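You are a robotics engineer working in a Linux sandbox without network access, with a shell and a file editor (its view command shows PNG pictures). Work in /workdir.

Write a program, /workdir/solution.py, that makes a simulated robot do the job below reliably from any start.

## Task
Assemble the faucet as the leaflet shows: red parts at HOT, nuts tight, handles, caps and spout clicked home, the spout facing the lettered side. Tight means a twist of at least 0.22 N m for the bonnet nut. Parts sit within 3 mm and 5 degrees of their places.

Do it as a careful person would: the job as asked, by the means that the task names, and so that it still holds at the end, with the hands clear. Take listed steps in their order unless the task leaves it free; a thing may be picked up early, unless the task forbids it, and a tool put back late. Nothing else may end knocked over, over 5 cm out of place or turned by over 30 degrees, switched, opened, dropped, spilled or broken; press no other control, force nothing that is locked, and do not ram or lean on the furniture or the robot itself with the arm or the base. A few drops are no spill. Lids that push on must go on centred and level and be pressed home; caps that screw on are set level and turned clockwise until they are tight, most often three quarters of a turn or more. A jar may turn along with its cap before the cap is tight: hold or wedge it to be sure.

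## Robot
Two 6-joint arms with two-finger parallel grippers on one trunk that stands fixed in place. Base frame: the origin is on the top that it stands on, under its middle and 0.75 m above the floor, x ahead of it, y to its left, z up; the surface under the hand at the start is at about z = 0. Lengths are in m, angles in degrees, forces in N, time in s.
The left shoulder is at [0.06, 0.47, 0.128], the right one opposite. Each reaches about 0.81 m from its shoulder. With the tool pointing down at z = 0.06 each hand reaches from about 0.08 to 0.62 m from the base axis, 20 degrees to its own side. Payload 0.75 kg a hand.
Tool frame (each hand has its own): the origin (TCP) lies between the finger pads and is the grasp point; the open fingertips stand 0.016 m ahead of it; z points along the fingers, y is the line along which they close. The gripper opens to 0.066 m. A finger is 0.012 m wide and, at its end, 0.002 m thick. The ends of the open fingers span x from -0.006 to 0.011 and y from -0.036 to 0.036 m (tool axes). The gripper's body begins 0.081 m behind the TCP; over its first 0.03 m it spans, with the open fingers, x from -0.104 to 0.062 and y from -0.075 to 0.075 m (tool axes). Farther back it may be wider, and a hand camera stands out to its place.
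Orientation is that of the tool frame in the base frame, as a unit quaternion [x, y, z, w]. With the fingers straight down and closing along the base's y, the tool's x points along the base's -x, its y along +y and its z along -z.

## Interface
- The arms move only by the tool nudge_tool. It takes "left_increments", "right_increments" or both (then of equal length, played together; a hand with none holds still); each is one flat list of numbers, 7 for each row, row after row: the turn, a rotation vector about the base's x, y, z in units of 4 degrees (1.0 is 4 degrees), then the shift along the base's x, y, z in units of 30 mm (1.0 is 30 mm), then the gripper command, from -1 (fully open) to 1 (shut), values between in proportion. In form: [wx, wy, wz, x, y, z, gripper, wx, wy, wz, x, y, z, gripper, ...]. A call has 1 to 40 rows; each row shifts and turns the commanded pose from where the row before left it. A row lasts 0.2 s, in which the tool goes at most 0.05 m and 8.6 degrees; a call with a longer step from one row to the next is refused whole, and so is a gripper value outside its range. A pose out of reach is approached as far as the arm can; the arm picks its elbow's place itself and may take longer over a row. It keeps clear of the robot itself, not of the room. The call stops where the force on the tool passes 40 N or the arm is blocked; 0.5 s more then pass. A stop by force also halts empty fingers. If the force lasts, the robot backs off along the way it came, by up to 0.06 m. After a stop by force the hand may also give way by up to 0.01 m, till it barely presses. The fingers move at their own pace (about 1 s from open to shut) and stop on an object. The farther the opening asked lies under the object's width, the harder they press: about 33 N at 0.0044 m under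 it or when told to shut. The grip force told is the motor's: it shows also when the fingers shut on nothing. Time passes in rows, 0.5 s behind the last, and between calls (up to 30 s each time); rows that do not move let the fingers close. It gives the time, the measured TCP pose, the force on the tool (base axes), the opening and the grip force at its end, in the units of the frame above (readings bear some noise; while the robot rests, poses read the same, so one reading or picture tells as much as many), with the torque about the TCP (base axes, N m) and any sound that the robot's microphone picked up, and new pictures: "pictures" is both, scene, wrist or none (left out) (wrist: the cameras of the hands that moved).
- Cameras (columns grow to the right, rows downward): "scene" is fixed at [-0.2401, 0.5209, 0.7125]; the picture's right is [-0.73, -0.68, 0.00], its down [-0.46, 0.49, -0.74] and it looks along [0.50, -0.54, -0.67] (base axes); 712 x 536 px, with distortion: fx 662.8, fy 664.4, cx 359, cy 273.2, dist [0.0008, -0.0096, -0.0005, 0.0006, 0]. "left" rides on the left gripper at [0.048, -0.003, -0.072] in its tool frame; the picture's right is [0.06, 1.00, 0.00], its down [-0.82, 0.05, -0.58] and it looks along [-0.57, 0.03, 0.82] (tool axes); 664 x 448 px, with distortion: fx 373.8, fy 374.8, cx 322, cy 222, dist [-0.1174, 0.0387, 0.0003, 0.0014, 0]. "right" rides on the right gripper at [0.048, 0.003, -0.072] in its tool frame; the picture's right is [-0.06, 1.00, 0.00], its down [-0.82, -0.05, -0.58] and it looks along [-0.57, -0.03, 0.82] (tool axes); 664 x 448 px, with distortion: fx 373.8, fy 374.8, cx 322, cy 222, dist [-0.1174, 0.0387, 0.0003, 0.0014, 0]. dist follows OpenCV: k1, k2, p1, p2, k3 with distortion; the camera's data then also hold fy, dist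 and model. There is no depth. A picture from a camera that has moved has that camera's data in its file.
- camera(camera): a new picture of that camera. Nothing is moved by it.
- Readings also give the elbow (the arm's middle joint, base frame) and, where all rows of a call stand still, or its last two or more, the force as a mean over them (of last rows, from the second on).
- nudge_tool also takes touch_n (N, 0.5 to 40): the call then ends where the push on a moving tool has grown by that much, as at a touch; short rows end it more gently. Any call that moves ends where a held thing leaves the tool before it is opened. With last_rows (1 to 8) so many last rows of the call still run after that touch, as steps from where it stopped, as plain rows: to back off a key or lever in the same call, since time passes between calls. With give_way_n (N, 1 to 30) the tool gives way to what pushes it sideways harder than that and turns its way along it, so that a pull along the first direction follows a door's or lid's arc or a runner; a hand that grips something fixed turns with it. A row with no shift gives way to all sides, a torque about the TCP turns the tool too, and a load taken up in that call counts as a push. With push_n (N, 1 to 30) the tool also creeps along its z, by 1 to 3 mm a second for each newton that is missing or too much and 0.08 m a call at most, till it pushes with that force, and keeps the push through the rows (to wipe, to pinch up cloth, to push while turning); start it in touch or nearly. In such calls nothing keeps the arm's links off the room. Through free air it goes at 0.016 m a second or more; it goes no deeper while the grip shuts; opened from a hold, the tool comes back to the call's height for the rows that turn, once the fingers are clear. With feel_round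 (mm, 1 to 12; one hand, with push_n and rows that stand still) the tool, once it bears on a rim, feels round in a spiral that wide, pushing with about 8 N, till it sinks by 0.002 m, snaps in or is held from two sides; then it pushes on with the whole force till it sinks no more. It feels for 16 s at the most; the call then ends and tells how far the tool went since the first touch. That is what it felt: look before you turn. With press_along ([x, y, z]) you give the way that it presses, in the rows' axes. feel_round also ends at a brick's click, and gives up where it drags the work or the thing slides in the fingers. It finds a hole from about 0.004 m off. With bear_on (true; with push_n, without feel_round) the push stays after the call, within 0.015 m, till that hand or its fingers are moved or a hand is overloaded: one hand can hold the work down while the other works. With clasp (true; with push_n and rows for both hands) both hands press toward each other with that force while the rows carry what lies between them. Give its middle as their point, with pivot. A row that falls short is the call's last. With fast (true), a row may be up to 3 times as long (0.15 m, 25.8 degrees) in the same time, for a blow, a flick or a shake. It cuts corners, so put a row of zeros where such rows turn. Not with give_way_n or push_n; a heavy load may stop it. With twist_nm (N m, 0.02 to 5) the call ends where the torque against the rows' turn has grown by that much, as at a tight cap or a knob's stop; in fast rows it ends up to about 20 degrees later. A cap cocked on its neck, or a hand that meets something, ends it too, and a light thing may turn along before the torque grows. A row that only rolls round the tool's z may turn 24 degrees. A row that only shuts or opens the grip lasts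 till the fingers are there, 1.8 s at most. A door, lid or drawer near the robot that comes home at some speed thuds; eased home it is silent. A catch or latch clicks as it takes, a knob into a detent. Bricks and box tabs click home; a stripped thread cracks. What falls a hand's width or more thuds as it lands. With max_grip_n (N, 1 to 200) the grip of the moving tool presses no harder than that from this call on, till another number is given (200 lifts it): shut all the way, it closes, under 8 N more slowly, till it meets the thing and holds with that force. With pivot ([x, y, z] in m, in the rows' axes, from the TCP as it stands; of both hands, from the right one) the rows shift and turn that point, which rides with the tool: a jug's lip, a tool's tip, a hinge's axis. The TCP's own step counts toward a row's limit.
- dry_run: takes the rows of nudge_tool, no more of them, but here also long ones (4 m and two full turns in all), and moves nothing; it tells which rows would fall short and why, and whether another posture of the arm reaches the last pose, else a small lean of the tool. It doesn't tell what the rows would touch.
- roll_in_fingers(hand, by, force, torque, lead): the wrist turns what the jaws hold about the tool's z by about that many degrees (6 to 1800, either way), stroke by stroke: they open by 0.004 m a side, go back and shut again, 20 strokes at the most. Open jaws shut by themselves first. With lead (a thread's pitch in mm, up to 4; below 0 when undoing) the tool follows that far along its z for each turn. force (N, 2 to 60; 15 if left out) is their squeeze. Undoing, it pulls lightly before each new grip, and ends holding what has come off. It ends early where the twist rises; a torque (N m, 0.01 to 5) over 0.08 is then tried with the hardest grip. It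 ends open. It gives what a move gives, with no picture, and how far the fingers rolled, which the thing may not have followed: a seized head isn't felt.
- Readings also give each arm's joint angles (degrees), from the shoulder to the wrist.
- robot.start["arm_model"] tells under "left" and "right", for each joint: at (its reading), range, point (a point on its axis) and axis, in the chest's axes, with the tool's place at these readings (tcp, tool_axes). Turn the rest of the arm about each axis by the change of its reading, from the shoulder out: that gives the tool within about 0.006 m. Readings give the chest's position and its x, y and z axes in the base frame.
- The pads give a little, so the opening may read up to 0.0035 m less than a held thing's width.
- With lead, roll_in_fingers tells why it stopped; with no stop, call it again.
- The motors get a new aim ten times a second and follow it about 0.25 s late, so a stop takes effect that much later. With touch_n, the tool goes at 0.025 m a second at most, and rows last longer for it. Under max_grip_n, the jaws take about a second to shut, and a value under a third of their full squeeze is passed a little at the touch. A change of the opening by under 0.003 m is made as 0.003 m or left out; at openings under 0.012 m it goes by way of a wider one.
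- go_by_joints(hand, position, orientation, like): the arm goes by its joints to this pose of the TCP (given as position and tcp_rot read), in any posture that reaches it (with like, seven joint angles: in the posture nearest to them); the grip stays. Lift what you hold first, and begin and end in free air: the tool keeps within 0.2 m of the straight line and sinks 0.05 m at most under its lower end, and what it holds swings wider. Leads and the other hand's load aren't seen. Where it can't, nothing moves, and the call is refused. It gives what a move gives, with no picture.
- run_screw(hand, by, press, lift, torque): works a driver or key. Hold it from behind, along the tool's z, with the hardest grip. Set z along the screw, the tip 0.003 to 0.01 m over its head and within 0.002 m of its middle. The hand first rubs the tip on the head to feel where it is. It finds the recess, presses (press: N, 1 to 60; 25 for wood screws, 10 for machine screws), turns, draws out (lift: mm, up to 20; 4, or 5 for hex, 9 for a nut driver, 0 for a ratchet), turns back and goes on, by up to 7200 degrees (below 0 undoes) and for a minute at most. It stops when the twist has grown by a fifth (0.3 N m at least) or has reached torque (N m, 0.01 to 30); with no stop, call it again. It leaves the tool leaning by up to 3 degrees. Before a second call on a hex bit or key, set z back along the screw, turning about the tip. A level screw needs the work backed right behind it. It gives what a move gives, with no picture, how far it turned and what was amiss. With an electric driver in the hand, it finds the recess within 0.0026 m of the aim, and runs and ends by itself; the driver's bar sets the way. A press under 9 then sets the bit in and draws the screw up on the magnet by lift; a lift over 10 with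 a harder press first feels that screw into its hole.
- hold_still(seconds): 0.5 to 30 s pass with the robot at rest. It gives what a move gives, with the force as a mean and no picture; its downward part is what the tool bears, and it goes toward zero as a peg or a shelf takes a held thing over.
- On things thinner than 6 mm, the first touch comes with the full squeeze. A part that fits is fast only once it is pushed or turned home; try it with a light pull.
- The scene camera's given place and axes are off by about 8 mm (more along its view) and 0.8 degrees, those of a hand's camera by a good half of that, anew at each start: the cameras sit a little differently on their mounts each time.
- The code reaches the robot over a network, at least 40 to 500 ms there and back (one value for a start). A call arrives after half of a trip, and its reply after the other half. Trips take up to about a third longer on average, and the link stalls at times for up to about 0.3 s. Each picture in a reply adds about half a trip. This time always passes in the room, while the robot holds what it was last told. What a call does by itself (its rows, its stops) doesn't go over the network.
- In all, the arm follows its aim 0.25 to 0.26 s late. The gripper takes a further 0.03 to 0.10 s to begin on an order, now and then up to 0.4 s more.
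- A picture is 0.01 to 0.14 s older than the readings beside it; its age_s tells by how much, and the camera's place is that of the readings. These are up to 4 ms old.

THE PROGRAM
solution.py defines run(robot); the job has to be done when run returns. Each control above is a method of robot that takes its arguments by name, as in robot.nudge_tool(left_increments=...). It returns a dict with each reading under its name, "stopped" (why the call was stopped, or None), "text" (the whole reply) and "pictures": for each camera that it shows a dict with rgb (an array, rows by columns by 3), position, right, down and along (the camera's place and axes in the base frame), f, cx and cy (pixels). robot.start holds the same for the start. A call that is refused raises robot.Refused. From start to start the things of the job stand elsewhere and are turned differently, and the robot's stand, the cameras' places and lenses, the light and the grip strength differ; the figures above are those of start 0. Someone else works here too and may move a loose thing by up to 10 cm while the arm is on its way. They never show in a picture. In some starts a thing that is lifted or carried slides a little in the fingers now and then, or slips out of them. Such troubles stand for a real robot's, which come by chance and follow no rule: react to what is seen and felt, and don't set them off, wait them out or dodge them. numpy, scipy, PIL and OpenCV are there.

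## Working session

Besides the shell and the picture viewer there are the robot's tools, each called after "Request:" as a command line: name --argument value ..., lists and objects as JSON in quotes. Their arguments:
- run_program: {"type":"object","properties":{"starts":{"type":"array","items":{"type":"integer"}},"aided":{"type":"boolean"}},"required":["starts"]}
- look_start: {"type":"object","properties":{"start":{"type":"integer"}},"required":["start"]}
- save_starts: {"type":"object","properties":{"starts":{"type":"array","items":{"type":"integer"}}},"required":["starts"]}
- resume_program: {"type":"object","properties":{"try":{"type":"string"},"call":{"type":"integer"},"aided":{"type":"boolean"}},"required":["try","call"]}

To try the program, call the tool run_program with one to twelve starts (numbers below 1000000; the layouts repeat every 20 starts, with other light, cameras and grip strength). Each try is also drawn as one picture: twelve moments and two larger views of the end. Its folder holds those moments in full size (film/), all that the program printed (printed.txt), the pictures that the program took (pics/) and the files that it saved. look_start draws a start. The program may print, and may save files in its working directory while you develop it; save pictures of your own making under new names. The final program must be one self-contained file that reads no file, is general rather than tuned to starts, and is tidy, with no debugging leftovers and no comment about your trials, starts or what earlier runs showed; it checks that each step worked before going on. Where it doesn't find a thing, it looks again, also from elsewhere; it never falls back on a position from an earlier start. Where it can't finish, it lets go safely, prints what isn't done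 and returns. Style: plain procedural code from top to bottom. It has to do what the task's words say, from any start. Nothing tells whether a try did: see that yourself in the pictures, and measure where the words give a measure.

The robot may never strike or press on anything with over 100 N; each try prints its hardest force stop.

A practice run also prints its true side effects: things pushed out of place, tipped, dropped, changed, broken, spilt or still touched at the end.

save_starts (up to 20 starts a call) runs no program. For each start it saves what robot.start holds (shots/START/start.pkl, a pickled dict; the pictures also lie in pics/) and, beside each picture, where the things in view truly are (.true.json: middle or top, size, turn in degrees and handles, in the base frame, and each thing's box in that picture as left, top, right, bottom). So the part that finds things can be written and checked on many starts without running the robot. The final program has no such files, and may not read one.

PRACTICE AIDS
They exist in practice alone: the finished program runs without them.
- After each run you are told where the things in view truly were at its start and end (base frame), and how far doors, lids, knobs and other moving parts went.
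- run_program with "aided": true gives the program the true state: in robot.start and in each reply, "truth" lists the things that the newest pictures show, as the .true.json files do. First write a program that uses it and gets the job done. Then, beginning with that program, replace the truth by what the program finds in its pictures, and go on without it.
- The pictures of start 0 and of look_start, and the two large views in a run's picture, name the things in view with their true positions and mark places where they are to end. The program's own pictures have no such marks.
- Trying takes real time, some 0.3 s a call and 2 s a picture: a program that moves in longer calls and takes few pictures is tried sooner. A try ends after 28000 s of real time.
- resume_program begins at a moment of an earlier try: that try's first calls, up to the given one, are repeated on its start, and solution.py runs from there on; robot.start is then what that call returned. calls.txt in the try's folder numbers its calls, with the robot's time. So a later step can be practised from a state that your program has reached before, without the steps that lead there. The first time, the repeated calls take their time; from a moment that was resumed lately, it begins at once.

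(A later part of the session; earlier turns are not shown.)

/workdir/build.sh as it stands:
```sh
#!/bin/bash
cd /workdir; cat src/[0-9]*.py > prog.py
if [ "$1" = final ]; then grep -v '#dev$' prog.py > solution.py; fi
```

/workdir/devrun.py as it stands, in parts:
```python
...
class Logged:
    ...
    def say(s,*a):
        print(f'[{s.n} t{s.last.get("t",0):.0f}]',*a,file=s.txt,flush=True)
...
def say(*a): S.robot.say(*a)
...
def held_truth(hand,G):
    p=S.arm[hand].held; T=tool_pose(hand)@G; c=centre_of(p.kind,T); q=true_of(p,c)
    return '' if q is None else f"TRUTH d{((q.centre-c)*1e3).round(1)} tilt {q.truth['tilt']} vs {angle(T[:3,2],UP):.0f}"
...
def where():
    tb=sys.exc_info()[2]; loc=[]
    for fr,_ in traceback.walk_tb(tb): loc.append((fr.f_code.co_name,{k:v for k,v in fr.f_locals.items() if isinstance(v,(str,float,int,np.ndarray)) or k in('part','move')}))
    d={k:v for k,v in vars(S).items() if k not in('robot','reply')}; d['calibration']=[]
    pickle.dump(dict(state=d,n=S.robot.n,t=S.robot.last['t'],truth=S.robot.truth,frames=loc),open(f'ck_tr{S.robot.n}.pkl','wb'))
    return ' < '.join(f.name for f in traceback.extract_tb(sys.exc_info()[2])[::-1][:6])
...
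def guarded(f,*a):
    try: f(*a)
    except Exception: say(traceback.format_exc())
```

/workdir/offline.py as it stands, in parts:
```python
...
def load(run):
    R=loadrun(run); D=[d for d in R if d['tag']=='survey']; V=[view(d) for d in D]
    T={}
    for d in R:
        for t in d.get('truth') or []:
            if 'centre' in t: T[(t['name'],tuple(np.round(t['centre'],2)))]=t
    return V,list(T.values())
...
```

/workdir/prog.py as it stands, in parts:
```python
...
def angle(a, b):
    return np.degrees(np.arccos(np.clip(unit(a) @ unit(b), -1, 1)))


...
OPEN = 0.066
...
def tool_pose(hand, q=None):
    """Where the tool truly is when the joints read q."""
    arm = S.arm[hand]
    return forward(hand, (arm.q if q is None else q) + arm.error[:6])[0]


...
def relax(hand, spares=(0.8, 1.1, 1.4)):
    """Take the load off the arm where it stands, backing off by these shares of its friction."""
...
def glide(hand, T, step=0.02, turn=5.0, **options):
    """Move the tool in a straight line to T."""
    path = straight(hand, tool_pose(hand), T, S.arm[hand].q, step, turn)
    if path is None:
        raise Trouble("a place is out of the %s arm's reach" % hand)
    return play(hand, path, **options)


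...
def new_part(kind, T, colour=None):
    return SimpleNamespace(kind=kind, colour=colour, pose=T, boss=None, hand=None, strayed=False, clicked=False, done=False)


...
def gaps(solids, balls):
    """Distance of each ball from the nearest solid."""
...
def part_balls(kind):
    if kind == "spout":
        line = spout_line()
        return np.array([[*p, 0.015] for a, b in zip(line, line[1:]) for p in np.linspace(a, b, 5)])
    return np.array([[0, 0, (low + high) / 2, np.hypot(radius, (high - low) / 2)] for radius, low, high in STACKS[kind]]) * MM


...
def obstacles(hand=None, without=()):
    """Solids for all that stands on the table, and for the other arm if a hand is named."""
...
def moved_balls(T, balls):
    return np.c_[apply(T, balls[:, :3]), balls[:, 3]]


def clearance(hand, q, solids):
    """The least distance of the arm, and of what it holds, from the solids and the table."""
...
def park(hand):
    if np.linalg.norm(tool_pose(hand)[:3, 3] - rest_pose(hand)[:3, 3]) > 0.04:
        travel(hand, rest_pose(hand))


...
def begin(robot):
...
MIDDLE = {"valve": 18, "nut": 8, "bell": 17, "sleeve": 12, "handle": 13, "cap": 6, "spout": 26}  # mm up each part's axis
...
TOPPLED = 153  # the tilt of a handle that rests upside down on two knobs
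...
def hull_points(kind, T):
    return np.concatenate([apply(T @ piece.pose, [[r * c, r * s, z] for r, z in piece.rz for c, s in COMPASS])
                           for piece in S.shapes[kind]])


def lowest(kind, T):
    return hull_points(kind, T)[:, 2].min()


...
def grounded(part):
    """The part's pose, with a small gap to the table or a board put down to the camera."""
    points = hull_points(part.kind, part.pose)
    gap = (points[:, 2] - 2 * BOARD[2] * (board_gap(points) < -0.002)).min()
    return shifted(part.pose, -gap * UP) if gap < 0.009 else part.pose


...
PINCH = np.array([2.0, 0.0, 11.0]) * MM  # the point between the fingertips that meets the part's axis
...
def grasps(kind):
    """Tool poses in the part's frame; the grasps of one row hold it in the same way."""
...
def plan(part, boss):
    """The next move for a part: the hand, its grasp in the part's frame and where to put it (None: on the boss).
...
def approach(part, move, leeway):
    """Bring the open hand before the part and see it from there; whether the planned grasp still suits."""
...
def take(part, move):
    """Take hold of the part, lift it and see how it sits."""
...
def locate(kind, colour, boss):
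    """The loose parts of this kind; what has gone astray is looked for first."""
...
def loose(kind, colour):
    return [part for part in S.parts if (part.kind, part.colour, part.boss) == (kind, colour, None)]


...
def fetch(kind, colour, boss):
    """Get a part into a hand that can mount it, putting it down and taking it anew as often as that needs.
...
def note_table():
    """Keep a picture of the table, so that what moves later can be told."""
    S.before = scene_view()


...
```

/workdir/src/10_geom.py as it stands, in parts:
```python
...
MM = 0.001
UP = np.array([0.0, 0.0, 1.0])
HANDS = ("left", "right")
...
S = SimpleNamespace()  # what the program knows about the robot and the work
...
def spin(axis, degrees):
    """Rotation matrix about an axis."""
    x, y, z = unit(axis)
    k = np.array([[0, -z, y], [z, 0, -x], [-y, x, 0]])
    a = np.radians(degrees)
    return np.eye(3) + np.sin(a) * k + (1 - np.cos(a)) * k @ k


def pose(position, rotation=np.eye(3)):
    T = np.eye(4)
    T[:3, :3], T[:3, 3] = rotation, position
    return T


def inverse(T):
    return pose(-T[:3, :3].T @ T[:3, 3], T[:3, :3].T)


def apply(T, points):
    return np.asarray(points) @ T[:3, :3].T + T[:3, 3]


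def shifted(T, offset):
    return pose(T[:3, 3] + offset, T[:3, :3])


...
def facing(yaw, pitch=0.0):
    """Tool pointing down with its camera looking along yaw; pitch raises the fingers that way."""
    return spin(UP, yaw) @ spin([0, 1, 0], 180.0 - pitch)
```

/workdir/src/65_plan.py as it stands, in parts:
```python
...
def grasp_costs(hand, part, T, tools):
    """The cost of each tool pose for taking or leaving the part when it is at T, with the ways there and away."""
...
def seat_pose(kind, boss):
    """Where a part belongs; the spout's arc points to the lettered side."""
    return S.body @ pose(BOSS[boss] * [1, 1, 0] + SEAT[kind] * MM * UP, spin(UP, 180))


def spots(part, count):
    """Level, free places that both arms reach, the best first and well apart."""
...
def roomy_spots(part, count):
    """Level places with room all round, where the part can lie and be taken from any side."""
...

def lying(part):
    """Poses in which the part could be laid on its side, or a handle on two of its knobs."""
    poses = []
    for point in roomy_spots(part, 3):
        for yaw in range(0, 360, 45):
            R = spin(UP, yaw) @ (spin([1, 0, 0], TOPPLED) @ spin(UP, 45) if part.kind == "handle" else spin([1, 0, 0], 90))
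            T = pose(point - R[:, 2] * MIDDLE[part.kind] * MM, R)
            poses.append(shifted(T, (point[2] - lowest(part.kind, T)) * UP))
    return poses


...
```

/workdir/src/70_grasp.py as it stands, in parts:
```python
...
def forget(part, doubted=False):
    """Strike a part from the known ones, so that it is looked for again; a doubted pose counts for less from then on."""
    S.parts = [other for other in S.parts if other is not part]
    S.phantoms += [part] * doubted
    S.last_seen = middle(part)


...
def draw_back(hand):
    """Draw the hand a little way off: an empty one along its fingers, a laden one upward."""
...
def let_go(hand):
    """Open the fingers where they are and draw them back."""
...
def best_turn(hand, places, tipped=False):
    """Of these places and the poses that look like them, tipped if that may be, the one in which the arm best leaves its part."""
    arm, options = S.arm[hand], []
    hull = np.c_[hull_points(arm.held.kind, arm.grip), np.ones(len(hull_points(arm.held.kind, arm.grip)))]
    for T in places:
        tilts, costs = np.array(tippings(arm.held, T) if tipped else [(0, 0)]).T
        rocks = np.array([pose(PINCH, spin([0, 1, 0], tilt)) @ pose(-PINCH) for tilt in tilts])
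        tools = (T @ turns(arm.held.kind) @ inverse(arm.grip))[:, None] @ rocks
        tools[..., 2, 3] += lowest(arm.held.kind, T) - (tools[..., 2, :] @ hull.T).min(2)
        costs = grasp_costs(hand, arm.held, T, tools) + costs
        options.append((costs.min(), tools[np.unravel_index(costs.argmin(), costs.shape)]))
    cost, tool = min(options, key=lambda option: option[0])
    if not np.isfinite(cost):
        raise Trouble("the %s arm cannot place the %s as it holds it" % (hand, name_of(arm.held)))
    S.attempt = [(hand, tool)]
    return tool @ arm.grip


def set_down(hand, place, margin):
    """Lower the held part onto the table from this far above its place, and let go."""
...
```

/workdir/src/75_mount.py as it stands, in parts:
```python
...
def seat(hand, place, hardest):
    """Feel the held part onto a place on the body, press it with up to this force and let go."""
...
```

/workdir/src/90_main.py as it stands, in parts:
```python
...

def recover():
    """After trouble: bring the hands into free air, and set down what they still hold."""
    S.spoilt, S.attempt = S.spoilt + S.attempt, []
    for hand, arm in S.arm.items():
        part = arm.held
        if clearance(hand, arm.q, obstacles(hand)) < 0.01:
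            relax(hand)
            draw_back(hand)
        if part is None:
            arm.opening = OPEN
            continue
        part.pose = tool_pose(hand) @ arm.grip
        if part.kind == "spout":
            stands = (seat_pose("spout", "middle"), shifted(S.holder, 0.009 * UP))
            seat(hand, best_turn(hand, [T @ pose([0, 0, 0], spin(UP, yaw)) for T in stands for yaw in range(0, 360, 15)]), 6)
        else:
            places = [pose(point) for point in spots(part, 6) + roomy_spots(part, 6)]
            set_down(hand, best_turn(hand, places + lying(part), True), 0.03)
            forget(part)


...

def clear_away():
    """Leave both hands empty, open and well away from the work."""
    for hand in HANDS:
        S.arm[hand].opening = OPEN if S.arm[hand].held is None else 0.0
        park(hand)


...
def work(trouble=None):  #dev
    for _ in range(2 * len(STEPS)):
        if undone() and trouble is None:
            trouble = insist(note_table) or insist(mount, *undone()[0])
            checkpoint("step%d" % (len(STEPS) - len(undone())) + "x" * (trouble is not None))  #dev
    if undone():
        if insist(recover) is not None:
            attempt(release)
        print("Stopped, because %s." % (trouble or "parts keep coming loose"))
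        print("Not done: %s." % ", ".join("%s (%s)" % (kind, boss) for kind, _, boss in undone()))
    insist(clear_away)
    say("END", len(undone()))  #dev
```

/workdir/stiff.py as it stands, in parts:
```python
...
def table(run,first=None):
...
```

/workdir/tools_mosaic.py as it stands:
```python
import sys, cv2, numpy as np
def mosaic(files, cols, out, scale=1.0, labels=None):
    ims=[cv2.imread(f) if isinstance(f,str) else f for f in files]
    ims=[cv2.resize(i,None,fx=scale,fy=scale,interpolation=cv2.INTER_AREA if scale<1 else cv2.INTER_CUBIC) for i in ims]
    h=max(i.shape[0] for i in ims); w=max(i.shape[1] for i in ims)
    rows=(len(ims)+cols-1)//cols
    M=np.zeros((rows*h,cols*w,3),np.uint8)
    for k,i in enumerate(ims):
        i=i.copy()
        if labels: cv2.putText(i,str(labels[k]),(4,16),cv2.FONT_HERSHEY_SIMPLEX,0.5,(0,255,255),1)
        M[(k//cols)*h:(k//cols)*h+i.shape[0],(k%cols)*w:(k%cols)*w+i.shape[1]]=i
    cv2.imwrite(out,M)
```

```bash
cd /workdir && ./build.sh && (KINDS="nut bell sleeve" N=18 nohup python3 - < tmp/cover.py > tmp/cover1.txt 2>&1 &) ; (KINDS="spout cap valve" N=18 nohup python3 - < tmp/cover.py > tmp/cover2.txt 2>&1 &) ; cat src/60_find.py
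```

```text
# ---------------------------------------------------------------- finding things on the table

BOARD = np.array([0.13, 0.12, 0.004])  # half sizes of a parts board
HOLDER = np.array([0.0895, 0.072, 0.0])  # where the spout stands on the trim board
MIDDLE = {"valve": 18, "nut": 8, "bell": 17, "sleeve": 12, "handle": 13, "cap": 6, "spout": 26}  # mm up each part's axis
USUAL = {"valve": 0.57, "nut": 0.68, "bell": 0.42, "sleeve": 0.45, "handle": 0.38, "cap": 0.72, "spout": 0.35}  # score of a true fit
SURE = {"valve": 0.35, "nut": 0.4, "bell": 0.35, "sleeve": 0.35, "handle": 0.3, "cap": 0.4, "spout": 0.3}  # least share of edges from near by
KIT = ([(kind, colour) for kind in ("valve", "cap") for colour in ("red", "blue")]
       + 2 * [("nut", None), ("bell", None), ("handle", None)] + [("sleeve", None), ("spout", None)])
TOPPLED = 153  # the tilt of a handle that rests upside down on two knobs
COMPASS = [(np.cos(a), np.sin(a)) for a in np.arange(16) * np.pi / 8]
LEAFLET = (0.21, 0.277, 17.0)  # half width, length up its face, lean


def square_grid(reach, step):
    ticks = np.arange(-reach, reach + step / 2, step)
    return np.array([[x, y, 0.0] for x in ticks for y in ticks])


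def scan(views, outline, poses, offsets, gap):
    """Slide an outline, in each of its poses, over the views; gives (score, pose) pairs, the best first."""
    results = []
    for T in poses:
        total, count, size = np.zeros(len(offsets)), np.zeros(len(offsets)), 1
        for view in views:
            edges = carried(T, outline(apply(inverse(T), view.camera[:3, 3])))
            pixels, step = project(view, edges[:, None, :3] + offsets), gap * edge_pixels(view, edges)[1][:, None]
            across, along = (sample(view.lab, pixels + d) - sample(view.lab, pixels - d) for d in (step, step[..., ::-1] * [-1, 1]))
            colour, seen, size = edges[:, None, 9:], in_sight(view, pixels), len(edges)
            strength = np.where(colour.any(2), (across * colour).sum(2), np.linalg.norm(across, axis=2))
            total += (np.clip((strength - np.linalg.norm(along, axis=2)) / 8, 0, 1) * seen).sum(0)
            count += seen.sum(0)
        score = total / (count + 0.3 * size)
        results.append((score.max(), shifted(T, offsets[score.argmax()])))
    return sorted(results, key=lambda result: -result[0])


def find_outline(views, edges, guess, reach):
    """The pose of a large thing that stands within reach of the guess, and how well it fits."""
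    for turn, reach, step, gap in ((24, reach, 0.008, 5), (4, 0.012, 0.002, 2)):
        poses = [guess @ pose([0, 0, 0], spin(UP, yaw)) for yaw in np.linspace(-turn, turn, 13)]
        score, guess = scan(views, lambda eye: edges, poses, square_grid(reach, step), gap)[0]
    return score, guess


def find_scenery(views):
    """Place the two boards, the spout's holder and the leaflet; whether the views show them."""
    x, y, z = BOARD
    corners = np.array([[x, y, 2 * z], [-x, y, 2 * z], [-x, -y, 2 * z], [x, -y, 2 * z]])
    rim = np.concatenate([line_edge(a, b, 12, unit((a + b) * [1, 1, 0]), (0, 0, 0.7))
                          for a, b in zip(corners, np.roll(corners, -1, 0))])
    boards = [find_outline([view for view in views if view.hand == hand], rim,
                           S.body @ pose([0.02, 0.3 * SIDE[hand], 0]), 0.1) for hand in HANDS]
    half, length, lean = LEAFLET
    face = pose([0, 0, 0], spin([0, 1, 0], lean))
    rim = [line_edge((0, -half, 0), (0, half, 0), 24, (0, 0, -1), (-0.4, 0, 0.6))]
    rim += [line_edge((0, side * half, 0), (0, side * half, 0.15), 12, (0, side, 0), (-0.4, 0, 0.6)) for side in (1, -1)]
    leaflet = find_outline(views, carried(face, np.concatenate(rim)), S.body @ pose([0.2, 0.02, 0]), 0.14)
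    if min(score for score, _ in boards + [leaflet]) < 0.35:
        return False
    S.boards = np.array([solid(T @ pose(z * UP), BOARD) for _, T in boards])
    S.holder = boards[1][1] @ pose(HOLDER)
    S.scenery = [solid(S.holder @ pose(0.015 * UP), [0.023, 0.023, 0.015]),
                 solid(leaflet[1] @ face @ pose([0.145, 0, length / 2]), [0.15, half + 0.003, length / 2 + 0.02])]
    return True


def oddness(view):
    """How far each pixel stands out from its surroundings: as red, as blue, in any way, and as brass."""
    packed = np.clip(view.lab * [2, 1, 1] + [0, 128, 128], 0, 255).astype(np.uint8)
    around = (cv2.medianBlur(packed, 81) - np.float32([0, 128, 128])) / np.float32([2, 1, 1])
    a, b = view.lab[..., 1], view.lab[..., 2]
    maps = np.dstack([(a - 0.5 * np.abs(b) - 10) / 12, (-b - 6) / 10, (np.linalg.norm(view.lab - around, axis=2) - 6) / 14,
                      np.minimum(b - around[..., 2] - 6, (b - a) / (view.lab[..., 0] + 16) * 60 - 25) / 10])
    return cv2.GaussianBlur(np.clip(maps, 0, 1).astype(np.float32), (0, 0), 2.0)


def sight_gap(view, point, solids):
    """How near the line of sight to a point comes to the solids."""
    return gaps(solids, np.c_[np.linspace(point, view.camera[:3, 3], 40)[3:], np.zeros(37)]).min()


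def open_views(views, point, solids):
    """The views in which a point shows with nothing large in front of it, the nearest first."""
    views = [view for view in views
             if in_sight(view, project(view, point + square_grid(0.008, 0.016))).all() and sight_gap(view, point, solids) > 0]
    views.sort(key=lambda view: np.linalg.norm(view.camera[:3, 3] - point))
    return [view for view in views if view.hand == views[0].hand][:4]


def table_points():
    """A grid of points at which a part's middle may be, on the table or on the body."""
    x, y = np.mgrid[0.02:0.66:0.004, -0.68:0.68:0.004]
    across, along, _ = np.abs(apply(inverse(S.body), np.dstack([x, y, 0 * x]))).transpose(2, 0, 1)
    return np.dstack([x, y, 0.018 + ((across < BLOCK[0]) & (along < BLOCK[1])) * np.where(across < 0.03, PLATE, BLOCK[2])])


def peaks(level, points, blur):
    """The points of the grid at which a level has its peaks, the highest first."""
    level = 0.98 * cv2.GaussianBlur(level, (0, 0), blur) + 0.02 * cv2.GaussianBlur(level, (0, 0), 4 * blur)
    tops = (level == cv2.dilate(level, np.ones((11, 11)))) & (level > 0.12)
    return list(points[tops][np.argsort(-level[tops])][:30])


def odd_places(views):
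    """Places that stand out in the views, each with its colour and the views that show it, the strongest first."""
    points, solids = table_points(), obstacles(without=[part for part in S.parts if part.boss is None])
    total, count = np.zeros(points.shape), np.zeros(points.shape[:2])
    for view in views:
        pixels = project(view, points)
        distance = np.linalg.norm(points - view.camera[:3, 3], axis=2)
        ahead = (points - view.camera[:3, 3]) @ view.camera[:3, 2] > 0.6 * distance
        weight = in_sight(view, pixels) * ahead * (0.35 / np.maximum(distance, 0.3)) ** 4
        view.odd = oddness(view)
        total += sample(view.odd, pixels)[..., :3] * weight[..., None]
        count += weight
    free = gaps(solids, np.c_[points.reshape(-1, 3), np.zeros(count.size)]).reshape(count.shape) > 0.004
    free &= np.hypot(points[..., 0] - S.arm["left"].points[1, 0], np.abs(points[..., 1]) - S.arm["left"].points[1, 1]) < 0.68
    places = [(colour, point, open_views(views, point, solids))
              for k, (colour, blur) in enumerate((("red", 1.2), ("blue", 1.2), (None, 3.0)))
              for point in peaks(total[..., k] / (count + 0.2) * free, points, blur)]
    return [place for place in places if place[2]]


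def changed_places():
    """Places at which the fixed camera sees a change since the present step began, the plainest first."""
    view, points = scene_view(), table_points()
    change = np.clip((np.linalg.norm(view.lab - S.before.lab, axis=2) - 5) / 12, 0, 1)
    pixels, arms = project(view, points), np.array(arm_solids("left") + arm_solids("right"))
    shot("change", SimpleNamespace(lab=np.dstack([change * 70 + 0.3 * view.lab[..., 0], view.lab[..., 1:]])))  #dev
    return [point for point in peaks(sample(change, pixels) * in_sight(view, pixels), points, 1.5) if sight_gap(view, point, arms) > 0.02]


def hull_points(kind, T):
    return np.concatenate([apply(T @ piece.pose, [[r * c, r * s, z] for r, z in piece.rz for c, s in COMPASS])
                           for piece in S.shapes[kind]])


def lowest(kind, T):
    return hull_points(kind, T)[:, 2].min()


def board_gap(points):
    """Level distance of points from the nearest board, below zero over one."""
    return gaps(S.boards * ([1] * 14 + [99, 1]), np.c_[points, np.zeros(len(points))])


def grounded(part):
    """The part's pose, with a small gap to the table or a board put down to the camera."""
    points = hull_points(part.kind, part.pose)
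    gap = (points[:, 2] - 2 * BOARD[2] * (board_gap(points) < -0.002)).min()
    return shifted(part.pose, -gap * UP) if gap < 0.009 else part.pose


def attitudes(kind, upright):
    """The ways in which a part may rest: upright, or else leaning, lying and upside down."""
    rolls = [spin(UP, yaw) for yaw in (range(15, 91, 15 if upright else 30) if kind == "handle" else [0])]
    tilts = [(0, 1)] if upright else [(20, 8), (40, 12), (90, 18), (TOPPLED, 12) if kind == "handle" else (160, 8), (180, 1)]
    return [spin(UP, yaw) @ spin([0, 1, 0], tilt) @ roll
            for tilt, count in tilts for yaw in np.arange(count) * 360 / count for roll in rolls]


def middle(part):
    return apply(part.pose, MIDDLE[part.kind] * MM * UP)


def overlap(view, part):
    """How much the part's place stands out and how plain its surroundings are, from 0 to 1."""
    edges = part_edges(part.kind, part.colour, apply(inverse(part.pose), view.camera[:3, 3]))
    if part.colour:
        edges = edges[(edges[:, 9:] == TINT[part.colour]).all(1)]
    hull = [cv2.convexHull(np.clip(project(view, apply(part.pose, edges[:, :3])), -2000, 2000).astype(np.int32))]
    inside = cv2.fillPoly(np.zeros_like(view.covered), hull, 1)
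    around = cv2.polylines(inside.copy(), hull, True, 1, 30) - inside
    odd, free = view.odd[..., ("red", "blue", None).index(part.colour)], view.covered == 0
    inner, outer = ((odd * mask)[free].sum() / (mask[free].sum() + 1.0) for mask in (inside, around))
    return np.sqrt(inner) * (1 - outer)


def resting(kind, point, upright):
    """Poses in which a part rests on the table with its middle over the point."""
    poses = [pose(point - R[:, 2] * MIDDLE[kind] * MM, R) for R in attitudes(kind, upright)]
    return [shifted(T, (point[2] - 0.014 - lowest(kind, T)) * UP) for T in poses]


def best_fit(kind, colour, poses, views, reaches):
    """The best of the fits from these poses; standing level and the right way up count as more likely."""
    fits = []
    for T in poses:
        part = new_part(kind, T, colour)
        part.share = fit_part(part, views, reaches, [0.01, 0.01, 0.004, 0.25, 0.25, 0.25])
        fits.append(part)
        axis = part.pose[:3, 2]
        if abs(axis[2]) > 0.75 and kind != "spout":
            centre, R = middle(part), swing(axis, np.sign(axis[2]) * UP) @ part.pose[:3, :3]
            level = new_part(kind, pose(centre - R[:, 2] * MIDDLE[kind] * MM, R), colour)
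            level.share = fit_part(level, views, reaches[-3:], [0.01, 0.01, 0.004, 1e-3, 1e-3, 0.25])
            level.evidence += (0.35 if kind == "cap" and axis[2] < 0 else 0.12) * abs(level.evidence)
            fits.append(level)
    return max(fits, key=lambda part: part.evidence * (0.7 if part.pose[2, 2] < -0.5 and kind == "sleeve" else 1))


def leading(ranked, count):
    """Of the ranked poses, the best few of each sort: upright, lying and upside down."""
    return [T for sort in (1, 0, -1) for T in [T for _, T in ranked if round(T[2, 2]) == sort][:count]]


def try_part(kind, colour, poses, views, reach):
    """The best fit of this kind of part within reach of any of the poses, with its score."""
    ranked = scan(views, lambda eye: part_edges(kind, colour, eye)[::2], poses, square_grid(reach, 0.003), 2)
    starts = leading(ranked, 4 if kind == "spout" else 2) + [T for _, T in ranked if abs(T[2, 2]) > 0.99][:2 * (len(poses) > 12)]
    part = best_fit(kind, colour, starts, views, (6, 4, 3, 3, 2))
    part.score = part.share * min(part.tried / 70, 1) * np.mean([overlap(view, part) for view in views]) / USUAL[kind]
    part.score *= 0.7 ** sum(other.kind == kind and np.linalg.norm(middle(other) - middle(part)) < 0.02
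                             and angle(other.pose[:3, 2], part.pose[:3, 2]) < 35 for other in S.phantoms)
    return part


def likelihood(part):
    """A fit's score, lowered where a part would seldom be found that way."""
    astray = board_gap([middle(part)])[0] > 0.03
    return part.score * (0.85 if astray else 1) * (0.85 if part.pose[2, 2] < 0.9 else 1)


def taken(point):
    """Whether a known part is at this point."""
    return any(gaps(np.array(part_solids(part)), np.array([[*point, 0.0]]))[0] < 0.006 for part in S.parts)


def missing():
    """Kind and colour of each part whose place is not known."""
    kit = list(KIT)
    for part in S.parts:
        kit.remove((part.kind, part.colour))
    return kit


def fits_at(places, ways):
    """Fits of the missing parts to the places, upright or not as the ways say, the likeliest first."""
    fits = []
    for colour, point, seen in [place for place in places if not taken(place[1])]:
        for kind in sorted({kind for kind, own in missing() if own == colour} - {"spout"}):
            poses = [T for upright in ways for T in resting(kind, point, upright)]
            fits.append(try_part(kind, colour, poses, seen, 0.027 if kind == "bell" else 0.015))
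    return sorted(fits, key=likelihood, reverse=True)


def standing_spout(views):
    """The fit of the spout in its holder, if it is missing and these views show that place."""
    views = [view for view in views if view.hand == "right" and in_sight(view, project(view, S.holder[:3, 3] + 0.04 * UP))]
    poses = [S.holder @ pose(0.009 * UP, spin(UP, yaw) @ spin([0, 1, 0], 2)) for yaw in range(0, 360, 6)]
    return [try_part("spout", None, poses, views[-8:], 0.003)] if views and ("spout", None) in missing() else []


def rocked(spout):
    """Poses of a lying spout tilted every way about its middle: at the same height, and touching the table."""
    centre = apply(spout.pose, [0.03, 0, 0.1])
    poses = [twist(np.r_[centre, tilt]) @ pose(-centre) @ spout.pose for tilt in square_grid(0.39, 0.13)]
    return poses + [shifted(T, (0.005 - lowest("spout", T)) * UP) for T in poses]


def fallen_spout(views, point):
    """The fit of a spout that lies with its brass shank near the point: first the shank is placed, then the stem, then the arc."""
    points = np.array([square_grid(0.036, 0.003) + [*point[:2], z] for z in np.arange(0.01, 0.09, 0.005)])
    level = sum(sample(cv2.GaussianBlur(view.odd[..., 3], (0, 0), 5), project(view, points)) for view in views)
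    shanks = points[np.arange(len(points)), level.argmax(1)][level.max(1) >= 0.8 * level.max()]
    stem = np.concatenate([line_edge((0, y, 0.035), (0, y, 0.135), 16, (0, np.sign(y), 0), ANY) for y in (-0.008, 0.008)])
    poses = [pose([0, 0, 0], spin(UP, yaw) @ spin([0, 1, 0], tilt)) @ pose(-0.01 * UP) for yaw in range(0, 360, 3) for tilt in range(62, 119, 7)]
    stems = scan(views, lambda eye: stem, poses, np.concatenate([shanks + step for step in square_grid(0.004, 0.004)]), 3)
    other = next(T for _, T in stems if angle(T[:3, 2], stems[0][1][:3, 2]) > 25)
    poses = [T @ pose([0, 0, 0], spin(UP, roll)) for T in (stems[0][1], other) for roll in range(0, 360, 10)]
    part = try_part("spout", None, poses, views, 0.009)
    for reach in (0.012, 0.009, 0.006):
        if 0.3 < part.score < 0.85:
            part = max(part, try_part("spout", None, rocked(part), views, reach), key=lambda fit: fit.evidence)
    return part


def spout_fits(views):
    """Fits of the spout, if it is missing: in its holder, and wherever unexplained brass shows."""
    points, fits = table_points(), standing_spout(views)
    explained = [rod(mouth - 0.02 * UP, mouth + 0.01 * UP, 0.02) for mouth in apply(S.body, list(BOSS.values()))]
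    explained += S.scenery[1:] + [one for part in S.parts for one in part_solids(part)]
    for view in views if ("spout", None) in missing() else []:
        pixels = project(view, points)
        for point in peaks(sample(view.odd, pixels)[..., 3] * in_sight(view, pixels), points, 1.5)[:3]:
            if sight_gap(view, point, np.array(explained)) > 0.004:
                seen = sorted(views, key=lambda other: (other.hand != view.hand, np.linalg.norm(other.camera[:3, 3] - point)))
                fits.append(fallen_spout(seen[:3], point))
                explained += part_solids(fits[-1])[:2]
    return fits


def adopt(fits, least):
    """Add the fits that score well enough to the known parts."""
    for part in sorted(fits, key=likelihood, reverse=True):
        if part.score > least and (part.kind, part.colour) in missing() and not taken(middle(part)):
            S.parts.append(part)


def find_parts(views):
    """Find the parts as they are laid out: first the coloured ones, then those that stand, then the rest."""
    places, fits = odd_places(views), standing_spout(views)
    for colours, ways, least in ((("red", "blue"), (True, False), 0.6), ((None,), (True,), 0.65), ((None,), (False,), 0.55)):
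        fits += fits_at([place for place in places if place[0] in colours and not taken(place[1])][:20], ways)
        adopt(fits, least)
```

```bash
cd /workdir && ls runs | sed 's/_.*//' | uniq -c | tail -15; grep -h "measure handle" runs/03[4-9]_*/dev.txt | sed -E 's/.*measure handle ([0-9.]+) \[([^]]*)\].*TRUTH d\[([^]]*)\] tilt ([0-9.]+) yaw (.*)/\1 \2 \3 \4 \5/' > tmp/h.txt; python3 - <<'E'
import numpy as np
r=[l.split() for l in open('/workdir/tmp/h.txt')]
r=np.array([[float(x) for x in l] for l in r if len(l)==12])
y=(r[:,-1]+45)%90-45
print(len(r),'true sd',y.std(),'meas-true',(r[:,6]-y).mean(),(r[:,6]-y).std())
print(np.c_[r[:,0],r[:,3],r[:,6],y][np.argsort(-np.abs(y))[:12]])
print(np.c_[r[:,0],r[:,3],r[:,6],y][np.argsort(-np.abs(r[:,6]-y))[:8]])
E
grep -c "RESULT handle" runs/03[4-9]_*/dev.txt | awk -F: '{s+=$2} END{print s}'; for f in runs/0[23]*/dev.txt; do grep -A40 "measure handle" $f | awk -v f=$f '/measure handle/{m++; l[m]=$0} /RESULT handle/{if(m>1){print f; for(i=1;i<=m;i++)print substr(l[i],1,230); print $0}; m=0}'; done | tail -40
```

```text
     12 026
      4 027
      1 028
      6 029
      1 030
      1 031
      6 032
      2 033
      1 034
      1 035
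      1 036
      1 037
     12 038
     12 039
     12 040
52 true sd 0.9613461346115375 meas-true 0.01557692307692307 0.48654359225023536
[[ 0.55  0.14 -1.94 -3.  ]
 [ 0.6   1.84 -1.7  -2.  ]
 [ 0.57  1.35  1.62  2.  ]
 [ 0.53  1.79 -1.94 -2.  ]
 [ 0.55  2.38 -2.62 -2.  ]
 [ 0.66  1.05 -1.82 -2.  ]
 [ 0.6   0.47 -1.32 -2.  ]
 [ 0.61  0.14  0.4   1.  ]
 [ 0.6   1.11  1.79  1.  ]
 [ 0.57  0.97 -1.05 -1.  ]
 [ 0.55  0.54 -0.44 -1.  ]
 [ 0.63  1.    1.68  1.  ]]
[[ 0.55  0.14 -1.94 -3.  ]
 [ 0.62  0.8   0.88  0.  ]
 [ 0.57  0.37  0.15  1.  ]
 [ 0.6   1.11  1.79  1.  ]
 [ 0.6   0.56  0.24  1.  ]
 [ 0.56  0.73  0.31  1.  ]
 [ 0.63  1.    1.68  1.  ]
 [ 0.6   0.47 -1.32 -2.  ]]
48
runs/025_start5/dev.txt
[1022 t1938] measure handle 0.57 [ 0.22 -0.32  0.61 -0.06 -1.57 -0.96] [82, 71, 67, -22, -36, -37] TRUTH d[-0.6 -0.1  0. ] tilt 0 yaw 179.0
[1037 t1959] measure handle 0.66 [ 0.2  -0.4   0.78 -0.01 -1.19 -1.  ] [115, 111, 75, -29, -37, -48] TRUTH d[-0.6 -0.1  0. ] tilt 0 yaw 179.0
[1037 t1959] RESULT handle cold True 0.8 1.1 -1.0
runs/026_start26/dev.txt
[890 t1659] measure handle 0.54 [ 1.84 -0.05  0.48  0.81 -1.57 -1.5 ] [68, 71, 61, -24, -29, -48] TRUTH d[ 1.  -0.3  2. ] tilt 0 yaw 88.0
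[911 t1688] measure handle 0.6 [ 1.18 -0.63  0.27 -0.28 -0.81 -1.52] [91, 80, 65, -36, -34, -57] TRUTH d[ 1.  -0.3 -0. ] tilt 0 yaw 89.0
[911 t1688] RESULT handle cold True 0.3 0.7 -1.5
runs/026_start27/dev.txt
[794 t1358] measure handle 0.6 [-0.08 -0.71  0.38  0.06 -1.58 -3.41] [91, 87, 54, -13, -39, -41] TRUTH d[-0.  -1.3 -0. ] tilt 0 yaw 86.0
[817 t1383] measure handle 0.71 [-0.36 -0.44  0.05 -0.37 -1.26 -3.62] [127, 132, 72, -30, -34, -41] TRUTH d[-0.  -1.3  0. ] tilt 0 yaw 86.0
[817 t1383] RESULT handle cold False 0.1 1.4 -3.6
runs/026_start36/dev.txt
[932 t1695] measure handle 0.59 [ 0.75 -0.5   1.71  0.03 -0.62  1.78] [87, 89, 53, -13, -46, -53] TRUTH d[-0.2 -0.3  2. ] tilt 0 yaw -88.0
[959 t1726] measure handle 0.56 [ 0.75 -0.44  0.08  0.15 -0.73  1.91] [77, 66, 34, -17, -52, -44] TRUTH d[-0.2 -0.3 -0. ] tilt 0 yaw -88.0
[959 t1726] RESULT handle cold True 0.1 0.7 1.9
runs/029_start31/dev.txt
[786 t1512] measure handle 0.63 [ 0.43 -0.24  0.47 -0.53 -1.44  1.42] [103, 100, 82, -28, -28, -53] TRUTH d[-1.2 -0.3 -0. ] tilt 0 yaw 91.0
[817 t1545] measure handle 0.64 [ 0.5  -0.27  0.45 -0.38 -1.59  1.24] [106, 105, 77, -24, -36, -40] TRUTH d[-1.2 -0.3 -0. ] tilt 0 yaw 91.0
[817 t1545] RESULT handle cold True 0.5 1.6 1.2
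runs/038_start121/dev.txt
[777 t1537] measure handle 0.61 [ 0.4  -0.35  0.14 -0.14 -0.47  0.4 ] [98, 87, 60, -28, -33, -47] TRUTH d[ 0.8 -0.3 -0. ] tilt 0 yaw 271.0
[804 t1569] measure handle 0.57 [ 0.29 -0.34  0.37 -0.4  -0.39  0.15] [83, 78, 73, -25, -33, -47] TRUTH d[ 0.8 -0.3 -0. ] tilt 0 yaw 271.0
[804 t1569] RESULT handle cold True 0.4 0.4 0.2
runs/038_start122/dev.txt
[814 t1448] measure handle 0.64 [-0.21 -0.22  1.62 -0.63  0.48 -0.43] [106, 96, 85, -19, -35, -38] TRUTH d[-0.4  0.1  2. ] tilt 0 yaw 90.0
[842 t1478] measure handle 0.63 [ 0.24 -0.28  1.08 -0.3  -0.21 -0.18] [108, 106, 92, -9, -26, -49] TRUTH d[0.6 0.1 0. ] tilt 0 yaw 90.0
[842 t1478] RESULT handle cold True 1.1 0.3 -0.2
runs/039_start134/dev.txt
[725 t1453] measure handle 0.6 [ 0.65 -0.26  0.21 -0.26 -0.7  -0.72] [92, 85, 74, -22, -27, -48] TRUTH d[-1.  -0.3  0. ] tilt 0 yaw 269.0
[752 t1486] measure handle 0.61 [ 0.04 -0.69  1.09  0.14  0.47 -0.54] [94, 99, 85, -26, -35, -49] TRUTH d[-1.  -0.3  0. ] tilt 0 yaw 269.0
[752 t1486] RESULT handle cold True 1.1 0.5 -0.5
runs/039_start149/dev.txt
[683 t1298] measure handle 0.53 [ 0.52 -1.11  0.74  0.01  0.3  -0.16] [68, 65, 33, -40, -44, -64] TRUTH d[-1.  -0.3  0. ] tilt 0 yaw 90.0
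[711 t1329] measure handle 0.53 [ 0.87 -0.36  0.35  0.05 -0.04 -0.41] [68, 61, 48, -32, -37, -53] TRUTH d[-1.  -0.3  0. ] tilt 0 yaw 90.0
[711 t1329] RESULT handle cold True 0.4 0.5 -0.4
```

```bash
cd /workdir && cat tmp/cover1.txt tmp/cover2.txt
```

```text
nut 0 144 cold [ 59. 182.] room 24 first [158   1] l10/5 (0) r1/5 2
nut 90 134 cold [-49. 221.] room 60 first [94  2] l24/0 (90) l17/45 (5) r1/10 6
nut 180 127 hot [ 11. 213.] room 54 first [326   0] l32/40 (100) l16/47 (5) l0/0 6
nut 0 130 hot [ 65. 254.] room 40 first [364   0] l2/15 0
nut 90 121 cold [ 33. 253.] room 52 first [101   0] l21/40 (10) r1/10 3
nut 180 133 hot [150. 202.] room 34 first [162   7] l34/40 (95) l18/47 (5) l2/15 5
nut 0 124 cold [-120.  166.] room 51 first [163  30] r6/20 0
nut 90 131 cold [ 41. 196.] room 16 first [57  0] l24/16 (90) l17/50 (5) r0/5 4
nut 180 131 cold [113. 245.] room 8 first [132   1] l33/35 (95) l16/50 (5) r0/5 6
nut 0 132 cold [-57. 215.] room 56 first [325  13] l9/10 (0) r1/10 2
nut 90 139 cold [-83.  96.] room 8 first [0 0] NONE 0
nut 180 121 cold [ 28. 240.] room 33 first [303   0] l33/40 (95) l16/50 (5) r0/0 6
nut 0 128 hot [ 87. 178.] room 3 first [64  0] l3/15 0
spout 90 144 middle [ 155. -208.] room 2 first [0 0] NONE 6
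spout 90 124 middle [ 117. -315.] room 48 first [  0 100] r25/50 6
spout 90 127 middle [  63. -182.] room 19 first [ 0 58] r15/42 5
spout 90 144 middle [  88. -156.] room 2 first [ 0 10] NONE 5
spout 90 138 middle [  -9. -253.] room 67 first [ 0 95] r11/50 0
spout 90 120 middle [  54. -197.] room 32 first [ 0 86] r31/48 5
spout 90 150 middle [ -27. -155.] room 5 first [ 0 29] r26/40 6
spout 90 135 middle [-131.  -71.] room 33 first [0 0] NONE 0
```

```bash
cd /workdir && python3 - <<'E'
import re
def sub(f,a,b):
    s=open(f).read(); assert s.count(a)==1,(f,a,s.count(a)); open(f,'w').write(s.replace(a,b))
sub('src/65_plan.py','''def lying(part):
    """Poses in which the part could be laid on its side, or a handle on two of its knobs."""
    poses = []
    for point in roomy_spots(part, 3):
        for yaw in range(0, 360, 45):
            R = spin(UP, yaw) @ (spin([1, 0, 0], TOPPLED) @ spin(UP, 45) if part.kind == "handle" else spin([1, 0, 0], 90))
            T = pose(point - R[:, 2] * MIDDLE[part.kind] * MM, R)
            poses.append(shifted(T, (point[2] - lowest(part.kind, T)) * UP))
    return poses
''','''def laid(part, leans):
    """Poses in which the part, leaning in any of these ways, touches the table at a roomy place and nothing else."""
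    solids, balls = obstacles(without=[part]), part_balls(part.kind)
    poses = [pose(-R[:, 2] * MIDDLE[part.kind] * MM, R) for R in leans]
    poses = [shifted(T, -lowest(part.kind, T) * UP) for T in poses]
    poses = [pose(point, spin(UP, yaw)) @ T for point in roomy_spots(part, 3) for yaw in range(0, 360, 45) for T in poses]
    return [T for T in poses if gaps(solids, moved_balls(T, balls)).min() > 0.005]


def lying(part):
    """Poses in which the part could be laid on its side, or a handle on two of its knobs."""
    if part.kind == "handle":
        return laid(part, [spin([1, 0, 0], TOPPLED) @ spin(UP, 45)])
    return laid(part, [spin([1, 0, 0], tilt) for tilt in ((90, -90) if part.kind == "spout" else (90,))])
''')
sub('src/70_grasp.py','''    hull = np.c_[hull_points(arm.held.kind, arm.grip), np.ones(len(hull_points(arm.held.kind, arm.grip)))]
''','''    hull = np.insert(hull_points(arm.held.kind, arm.grip), 3, 1, axis=1)
''')
sub('src/75_mount.py','''            relax(hand)
            if height == np.inf:
                break
''','''            relax(hand)
            if part.kind == "handle":  # it may have twisted in the fingers, so it is to be looked at before it clicks
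                hardest = 6
            if height == np.inf:
                break
''')
s=open('src/90_main.py').read()
a=s.index('def recover():'); b=s.index('def clear_away():')
s=s[:a]+'''def put_away(hand):
    """Leave the held part where it can be taken anew: the spout in its boss or its holder, any other on the table."""
    part = S.arm[hand].held
    if part.kind == "spout":
        stands = (seat_pose("spout", "middle"), shifted(S.holder, 0.009 * UP))
        seat(hand, best_turn(hand, [T @ pose([0, 0, 0], spin(UP, yaw)) for T in stands for yaw in range(0, 360, 15)]), 6)
    else:
        places = [pose(point) for point in spots(part, 6) + roomy_spots(part, 6)]
        set_down(hand, best_turn(hand, places + lying(part), True), 0.03)
        forget(part)


def lay_flat(hand):
    """Lay the held part on the table as flat as the arm can hold it."""
    arm = S.arm[hand]
    part, centre = arm.held, part_balls(arm.held.kind)[:, :3].mean(0)
    leans = [facing(0, pitch) @ spin([1, 0, 0], roll) @ arm.grip[:3, :3] for pitch in range(-50, 51, 10) for roll in range(-40, 41, 20)]
    for place in sorted(laid(part, leans), key=lambda T: apply(T, centre)[2]):
        if grasp_costs(hand, part, place, place @ inverse(arm.grip)) < 12:
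            S.attempt = [(hand, place @ inverse(arm.grip))]
            set_down(hand, place, 0.03)
            forget(part)
            return


def release(hand):
    """Lower the held part where it is until it touches, and let go."""
    part = S.arm[hand].held
    while not glide(hand, shifted(tool_pose(hand), -0.03 * UP), 0.004, contact=True, touch_n=4)["stopped"]:
        if tool_pose(hand)[2, 3] < 0.03:
            break
    let_go(hand)
    forget(part)


def attempt(action, *arguments):
    """Try an action; gives the trouble that it ran into, if any, be it a refusal or a fit with nothing to go on."""
    try:
        action(*arguments)
    except (Trouble, S.robot.Refused, ValueError, IndexError, cv2.error) as trouble:
        say("TROUBLE", trouble, where())  #dev
        S.spoilt, S.attempt = S.spoilt + S.attempt, []
        return trouble
    return None


def get_clear(hand):
    """Bring the hand into free air if it is close to anything."""
    if clearance(hand, S.arm[hand].q, obstacles(hand)) < 0.01:
        relax(hand)
        draw_back(hand)


def recover():
    """After trouble: bring the hands into free air, and set down what they still hold."""
    for hand, arm in S.arm.items():
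        attempt(get_clear, hand)
        for way in (put_away, put_away, lay_flat, lay_flat, release):
            if arm.held is not None:
                arm.held.pose = tool_pose(hand) @ arm.grip
                attempt(way, hand)
                attempt(get_clear, hand)
        arm.opening = OPEN if arm.held is None else 0.0


def insist(action, *arguments):
    """Try an action until it works, recovering in between; gives the last trouble if it never does."""
    S.spoilt = []
    for _ in range(11):
        trouble = attempt(action, *arguments)
        if trouble is not None:
            recover()
        if trouble is None or isinstance(trouble, Hopeless):
            break
    return trouble


'''+s[b:]
s=s.replace('''        if insist(recover) is not None:
            attempt(release)
''','')
s=s.replace('''    """Leave both hands empty, open and well away from the work."""
    for hand in HANDS:
        S.arm[hand].opening = OPEN if S.arm[hand].held is None else 0.0
        park(hand)
''','''    """Leave both hands well away from the work."""
    for hand in HANDS:
        S.arm[hand].opening = OPEN if S.arm[hand].held is None else 0.0
        park(hand)
''')
open('src/90_main.py','w').write(s)
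E
cat src/10_geom.py | sed -n 1,101p | grep -n "def facing" -A8; cat tmp/cover1.txt tmp/cover2.txt | grep -c .; cat tmp/cover1.txt tmp/cover2.txt | grep -E "NONE|NOPLACE"
```

```text
97:def facing(yaw, pitch=0.0):
98-    """Tool pointing down with its camera looking along yaw; pitch raises the fingers that way."""
99-    return spin(UP, yaw) @ spin([0, 1, 0], 180.0 - pitch)
100-
101-
34
nut 90 139 cold [-83.  96.] room 8 first [0 0] NONE 0
spout 90 144 middle [ 155. -208.] room 2 first [0 0] NONE 6
spout 90 144 middle [  88. -156.] room 2 first [ 0 10] NONE 5
spout 90 135 middle [-131.  -71.] room 33 first [0 0] NONE 0
spout 90 135 middle [ 134. -177.] room 20 first [0 0] NONE 0
spout 90 124 middle [-138. -123.] room 71 first [ 0 18] NONE 5
```

```bash
cd /workdir && python3 - <<'E'
def sub(f,a,b):
    s=open(f).read(); assert s.count(a)==1,(f,a,s.count(a)); open(f,'w').write(s.replace(a,b))
sub('src/90_main.py','''        if trouble is None or isinstance(trouble, Hopeless):
            break
''','''        if trouble is None or isinstance(trouble, Hopeless) or any(arm.held for arm in S.arm.values()):
            break
''')
E
./build.sh; cat > solution_flip.py <<'E'
import sys; sys.path.insert(0,'/workdir')
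from devrun import *
SCEN=[l.split() for l in open('/workdir/tmp/scen.txt')]
def claim():
    for k in range(len(SCEN)):
        try: os.close(os.open(f'/tmp/claim_{k}',os.O_CREAT|os.O_EXCL)); return SCEN[k]
        except FileExistsError: pass
    return SCEN[0]
def topple(kind,tilt):
    best=None
    for part in loose(kind,None):
        tools=grasps(kind); T=grounded(part)
        for hand in HANDS:
            first=grasp_costs(hand,part,T,T@tools)
            for row in range(len(tools)):
                if not np.isfinite(first[row].min()) or not tilt-56<angle(tools[row,0,:3,2],-UP)<57: continue
                g=tools[row,first[row].argmin()]
                sg=np.sign((inverse(g)[:3,2])[0])
                R=facing(0,0)@inverse(g)[:3,:3]
                leans=[spin([0,1,0],a)@R for a in range(-55,56,1)]; R=min(leans,key=lambda R:abs(angle(R[:,2],UP)-tilt))
                for Q in laid(part,[R]):
                    c=first[row].min()+grasp_costs(hand,new_part('nut',Q),Q,Q@inverse(g))
                    if best is None or c<best[0]: best=(c,part,hand,g,Q)
    c,part,hand,g,Q=best; say('TOPPLE',kind,hand,round(float(c),1),round(angle(Q[:3,2],UP)))
    move=SimpleNamespace(part=part,hand=hand,grasp=g,stop=None)
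    approach(part,move,1.0); take(part,move); set_down(hand,Q,0.015); forget(part)
def flatten():
    hand,place=fetch('spout',None,'middle'); lay_flat(hand); say('FLAT',S.arm[hand].held is None)
def bring(kind):
    boss='middle' if kind=='sleeve' else 'hot'
    locate(kind,None,boss)
    keep=[p for p in S.parts if p.kind==kind and p.strayed]
    for p in S.parts:
        if p.kind==kind and not p.strayed and keep: p.colour='x'
    loose0=P.loose
    hand,place=fetch(kind,None,boss); say('FETCHED',held_truth(hand,S.arm[hand].grip)); put_away(hand)
def job(kind,*tilts):
    begin(S.robot); insist(first_look); say('SCENARIO',kind,tilts)
    for tilt in tilts:
        note_table()
        if kind=='spout':
            say('R',insist(flatten))
            if tilt=='m': say('R',insist(mount,'spout',None,'middle'))
            continue
        locate(kind,None,'hot')
        say('R',insist(topple,kind,int(tilt)))
        others=[p for p in S.parts if p.kind==kind]
        P.loose=lambda k,c:[p for p in S.parts if (p.kind,p.colour,p.boss)==(k,c,None) and not any(p is o for o in others)]
        def bring():
            hand,place=fetch(kind,None,'middle' if kind=='sleeve' else 'hot'); say('FETCHED',held_truth(hand,S.arm[hand].grip)); put_away(hand)
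        say('R',insist(bring)); P.loose=loose
    insist(clear_away); say('END')
def run(robot):
    S.robot=Logged(robot); guarded(job,*claim())
E
cat > tmp/scen.txt <<'E'
handle 108 108
handle 108 108
handle 108
nut 108
nut 90 108
bell 108
bell 90 108
sleeve 90 108
sleeve 108
spout f m
spout m
spout m
E
rm -f /tmp/claim_*; grep -n "def begin" -A14 prog.py; cat tmp/cover1.txt tmp/cover2.txt | grep -c .; cat tmp/cover1.txt tmp/cover2.txt | grep -E "NONE|NOPLACE"
```

```text
1065:def begin(robot):
1066-    S.robot = robot
1067-    S.arm = {hand: load_arm(robot.start, hand) for hand in HANDS}
1068-    S.calibration, S.body, S.body_seen = [], pose([0.3, 0, 0]), False
1069-    S.shapes, S.last_seen, S.phantoms, S.spoilt, S.attempt = build_shapes(), None, [], [], []
1070-    S.parts, S.scenery = [], [solid(pose([0.5, 0, 0.1]), [0.4, 0.7, 0.1])]
1071-    take_readings(robot.start)
1072-    for hand in HANDS:
1073-        S.arm[hand].lead = leads(hand, S.arm[hand].q)[0]
1074-
1075-
1076-# ---------------------------------------------------------------- finding things on the table
1077-
1078-BOARD = np.array([0.13, 0.12, 0.004])  # half sizes of a parts board
1079-HOLDER = np.array([0.0895, 0.072, 0.0])  # where the spout stands on the trim board
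49
nut 90 139 cold [-83.  96.] room 8 first [0 0] NONE 0
spout 90 144 middle [ 155. -208.] room 2 first [0 0] NONE 6
spout 90 144 middle [  88. -156.] room 2 first [ 0 10] NONE 5
spout 90 135 middle [-131.  -71.] room 33 first [0 0] NONE 0
spout 90 135 middle [ 134. -177.] room 20 first [0 0] NONE 0
spout 90 124 middle [-138. -123.] room 71 first [ 0 18] NONE 5
```

```bash
cd /workdir && cat > tmp/t.py <<'E'
import sys; sys.path.insert(0,'/workdir')
from offline import *
import solution_flip as F
F.say=P.say=print
c=pickle.load(open('runs/039_start134/ck_found.pkl','rb')); vars(S).update(c['state'])
class Stop(Exception): pass
def stop(*a): raise Stop()
F.approach=stop
for kind,tilt in (('handle',108),('nut',90),('bell',108)):
    t=time.time()
    try: F.topple(kind,tilt)
    except Stop: print(time.time()-t)
c=pickle.load(open('runs/039_start134/ck_step11.pkl','rb')); vars(S).update(c['state'])
p=loose('spout',None)[0]; m=plan(p,'middle'); a=S.arm[m.hand]; a.held=p; p.hand=m.hand
def sd(hand,place,m): print('place',place.round(2),angle((place@inverse(a.grip))[:3,2],-UP),time.time()-t); raise Stop()
P.set_down=sd
for g in [m.grasp]+list(grasps('spout')[[40,200,400],0]):
    a.grip=inverse(g); t=time.time(); print(apply(g,PINCH),angle(g[:3,2],-UP))
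    try: lay_flat(m.hand); print('none')
    except Stop: pass
E
python3 - < tmp/t.py;  cat tmp/cover1.txt tmp/cover2.txt | grep -c .
```

```text
TOPPLE handle right inf 108
0.2987058162689209
TOPPLE nut left 12.1 90
3.7433547973632812
TOPPLE bell left 15.1 108
0.7573411464691162
[0.   0.   0.12] 5.000000001324752
place [[ 0.03  0.94  0.34  0.14]
 [-0.7   0.26 -0.66 -0.08]
 [-0.71 -0.22  0.67  0.01]
 [ 0.    0.    0.    1.  ]] 52.841445856120444 0.5292496681213379
[0.   0.   0.07] 40.00000000023842
none
[0.   0.   0.07] 40.000000000156234
none
[0.   0.   0.07] 50.0000000002051
none
72
```

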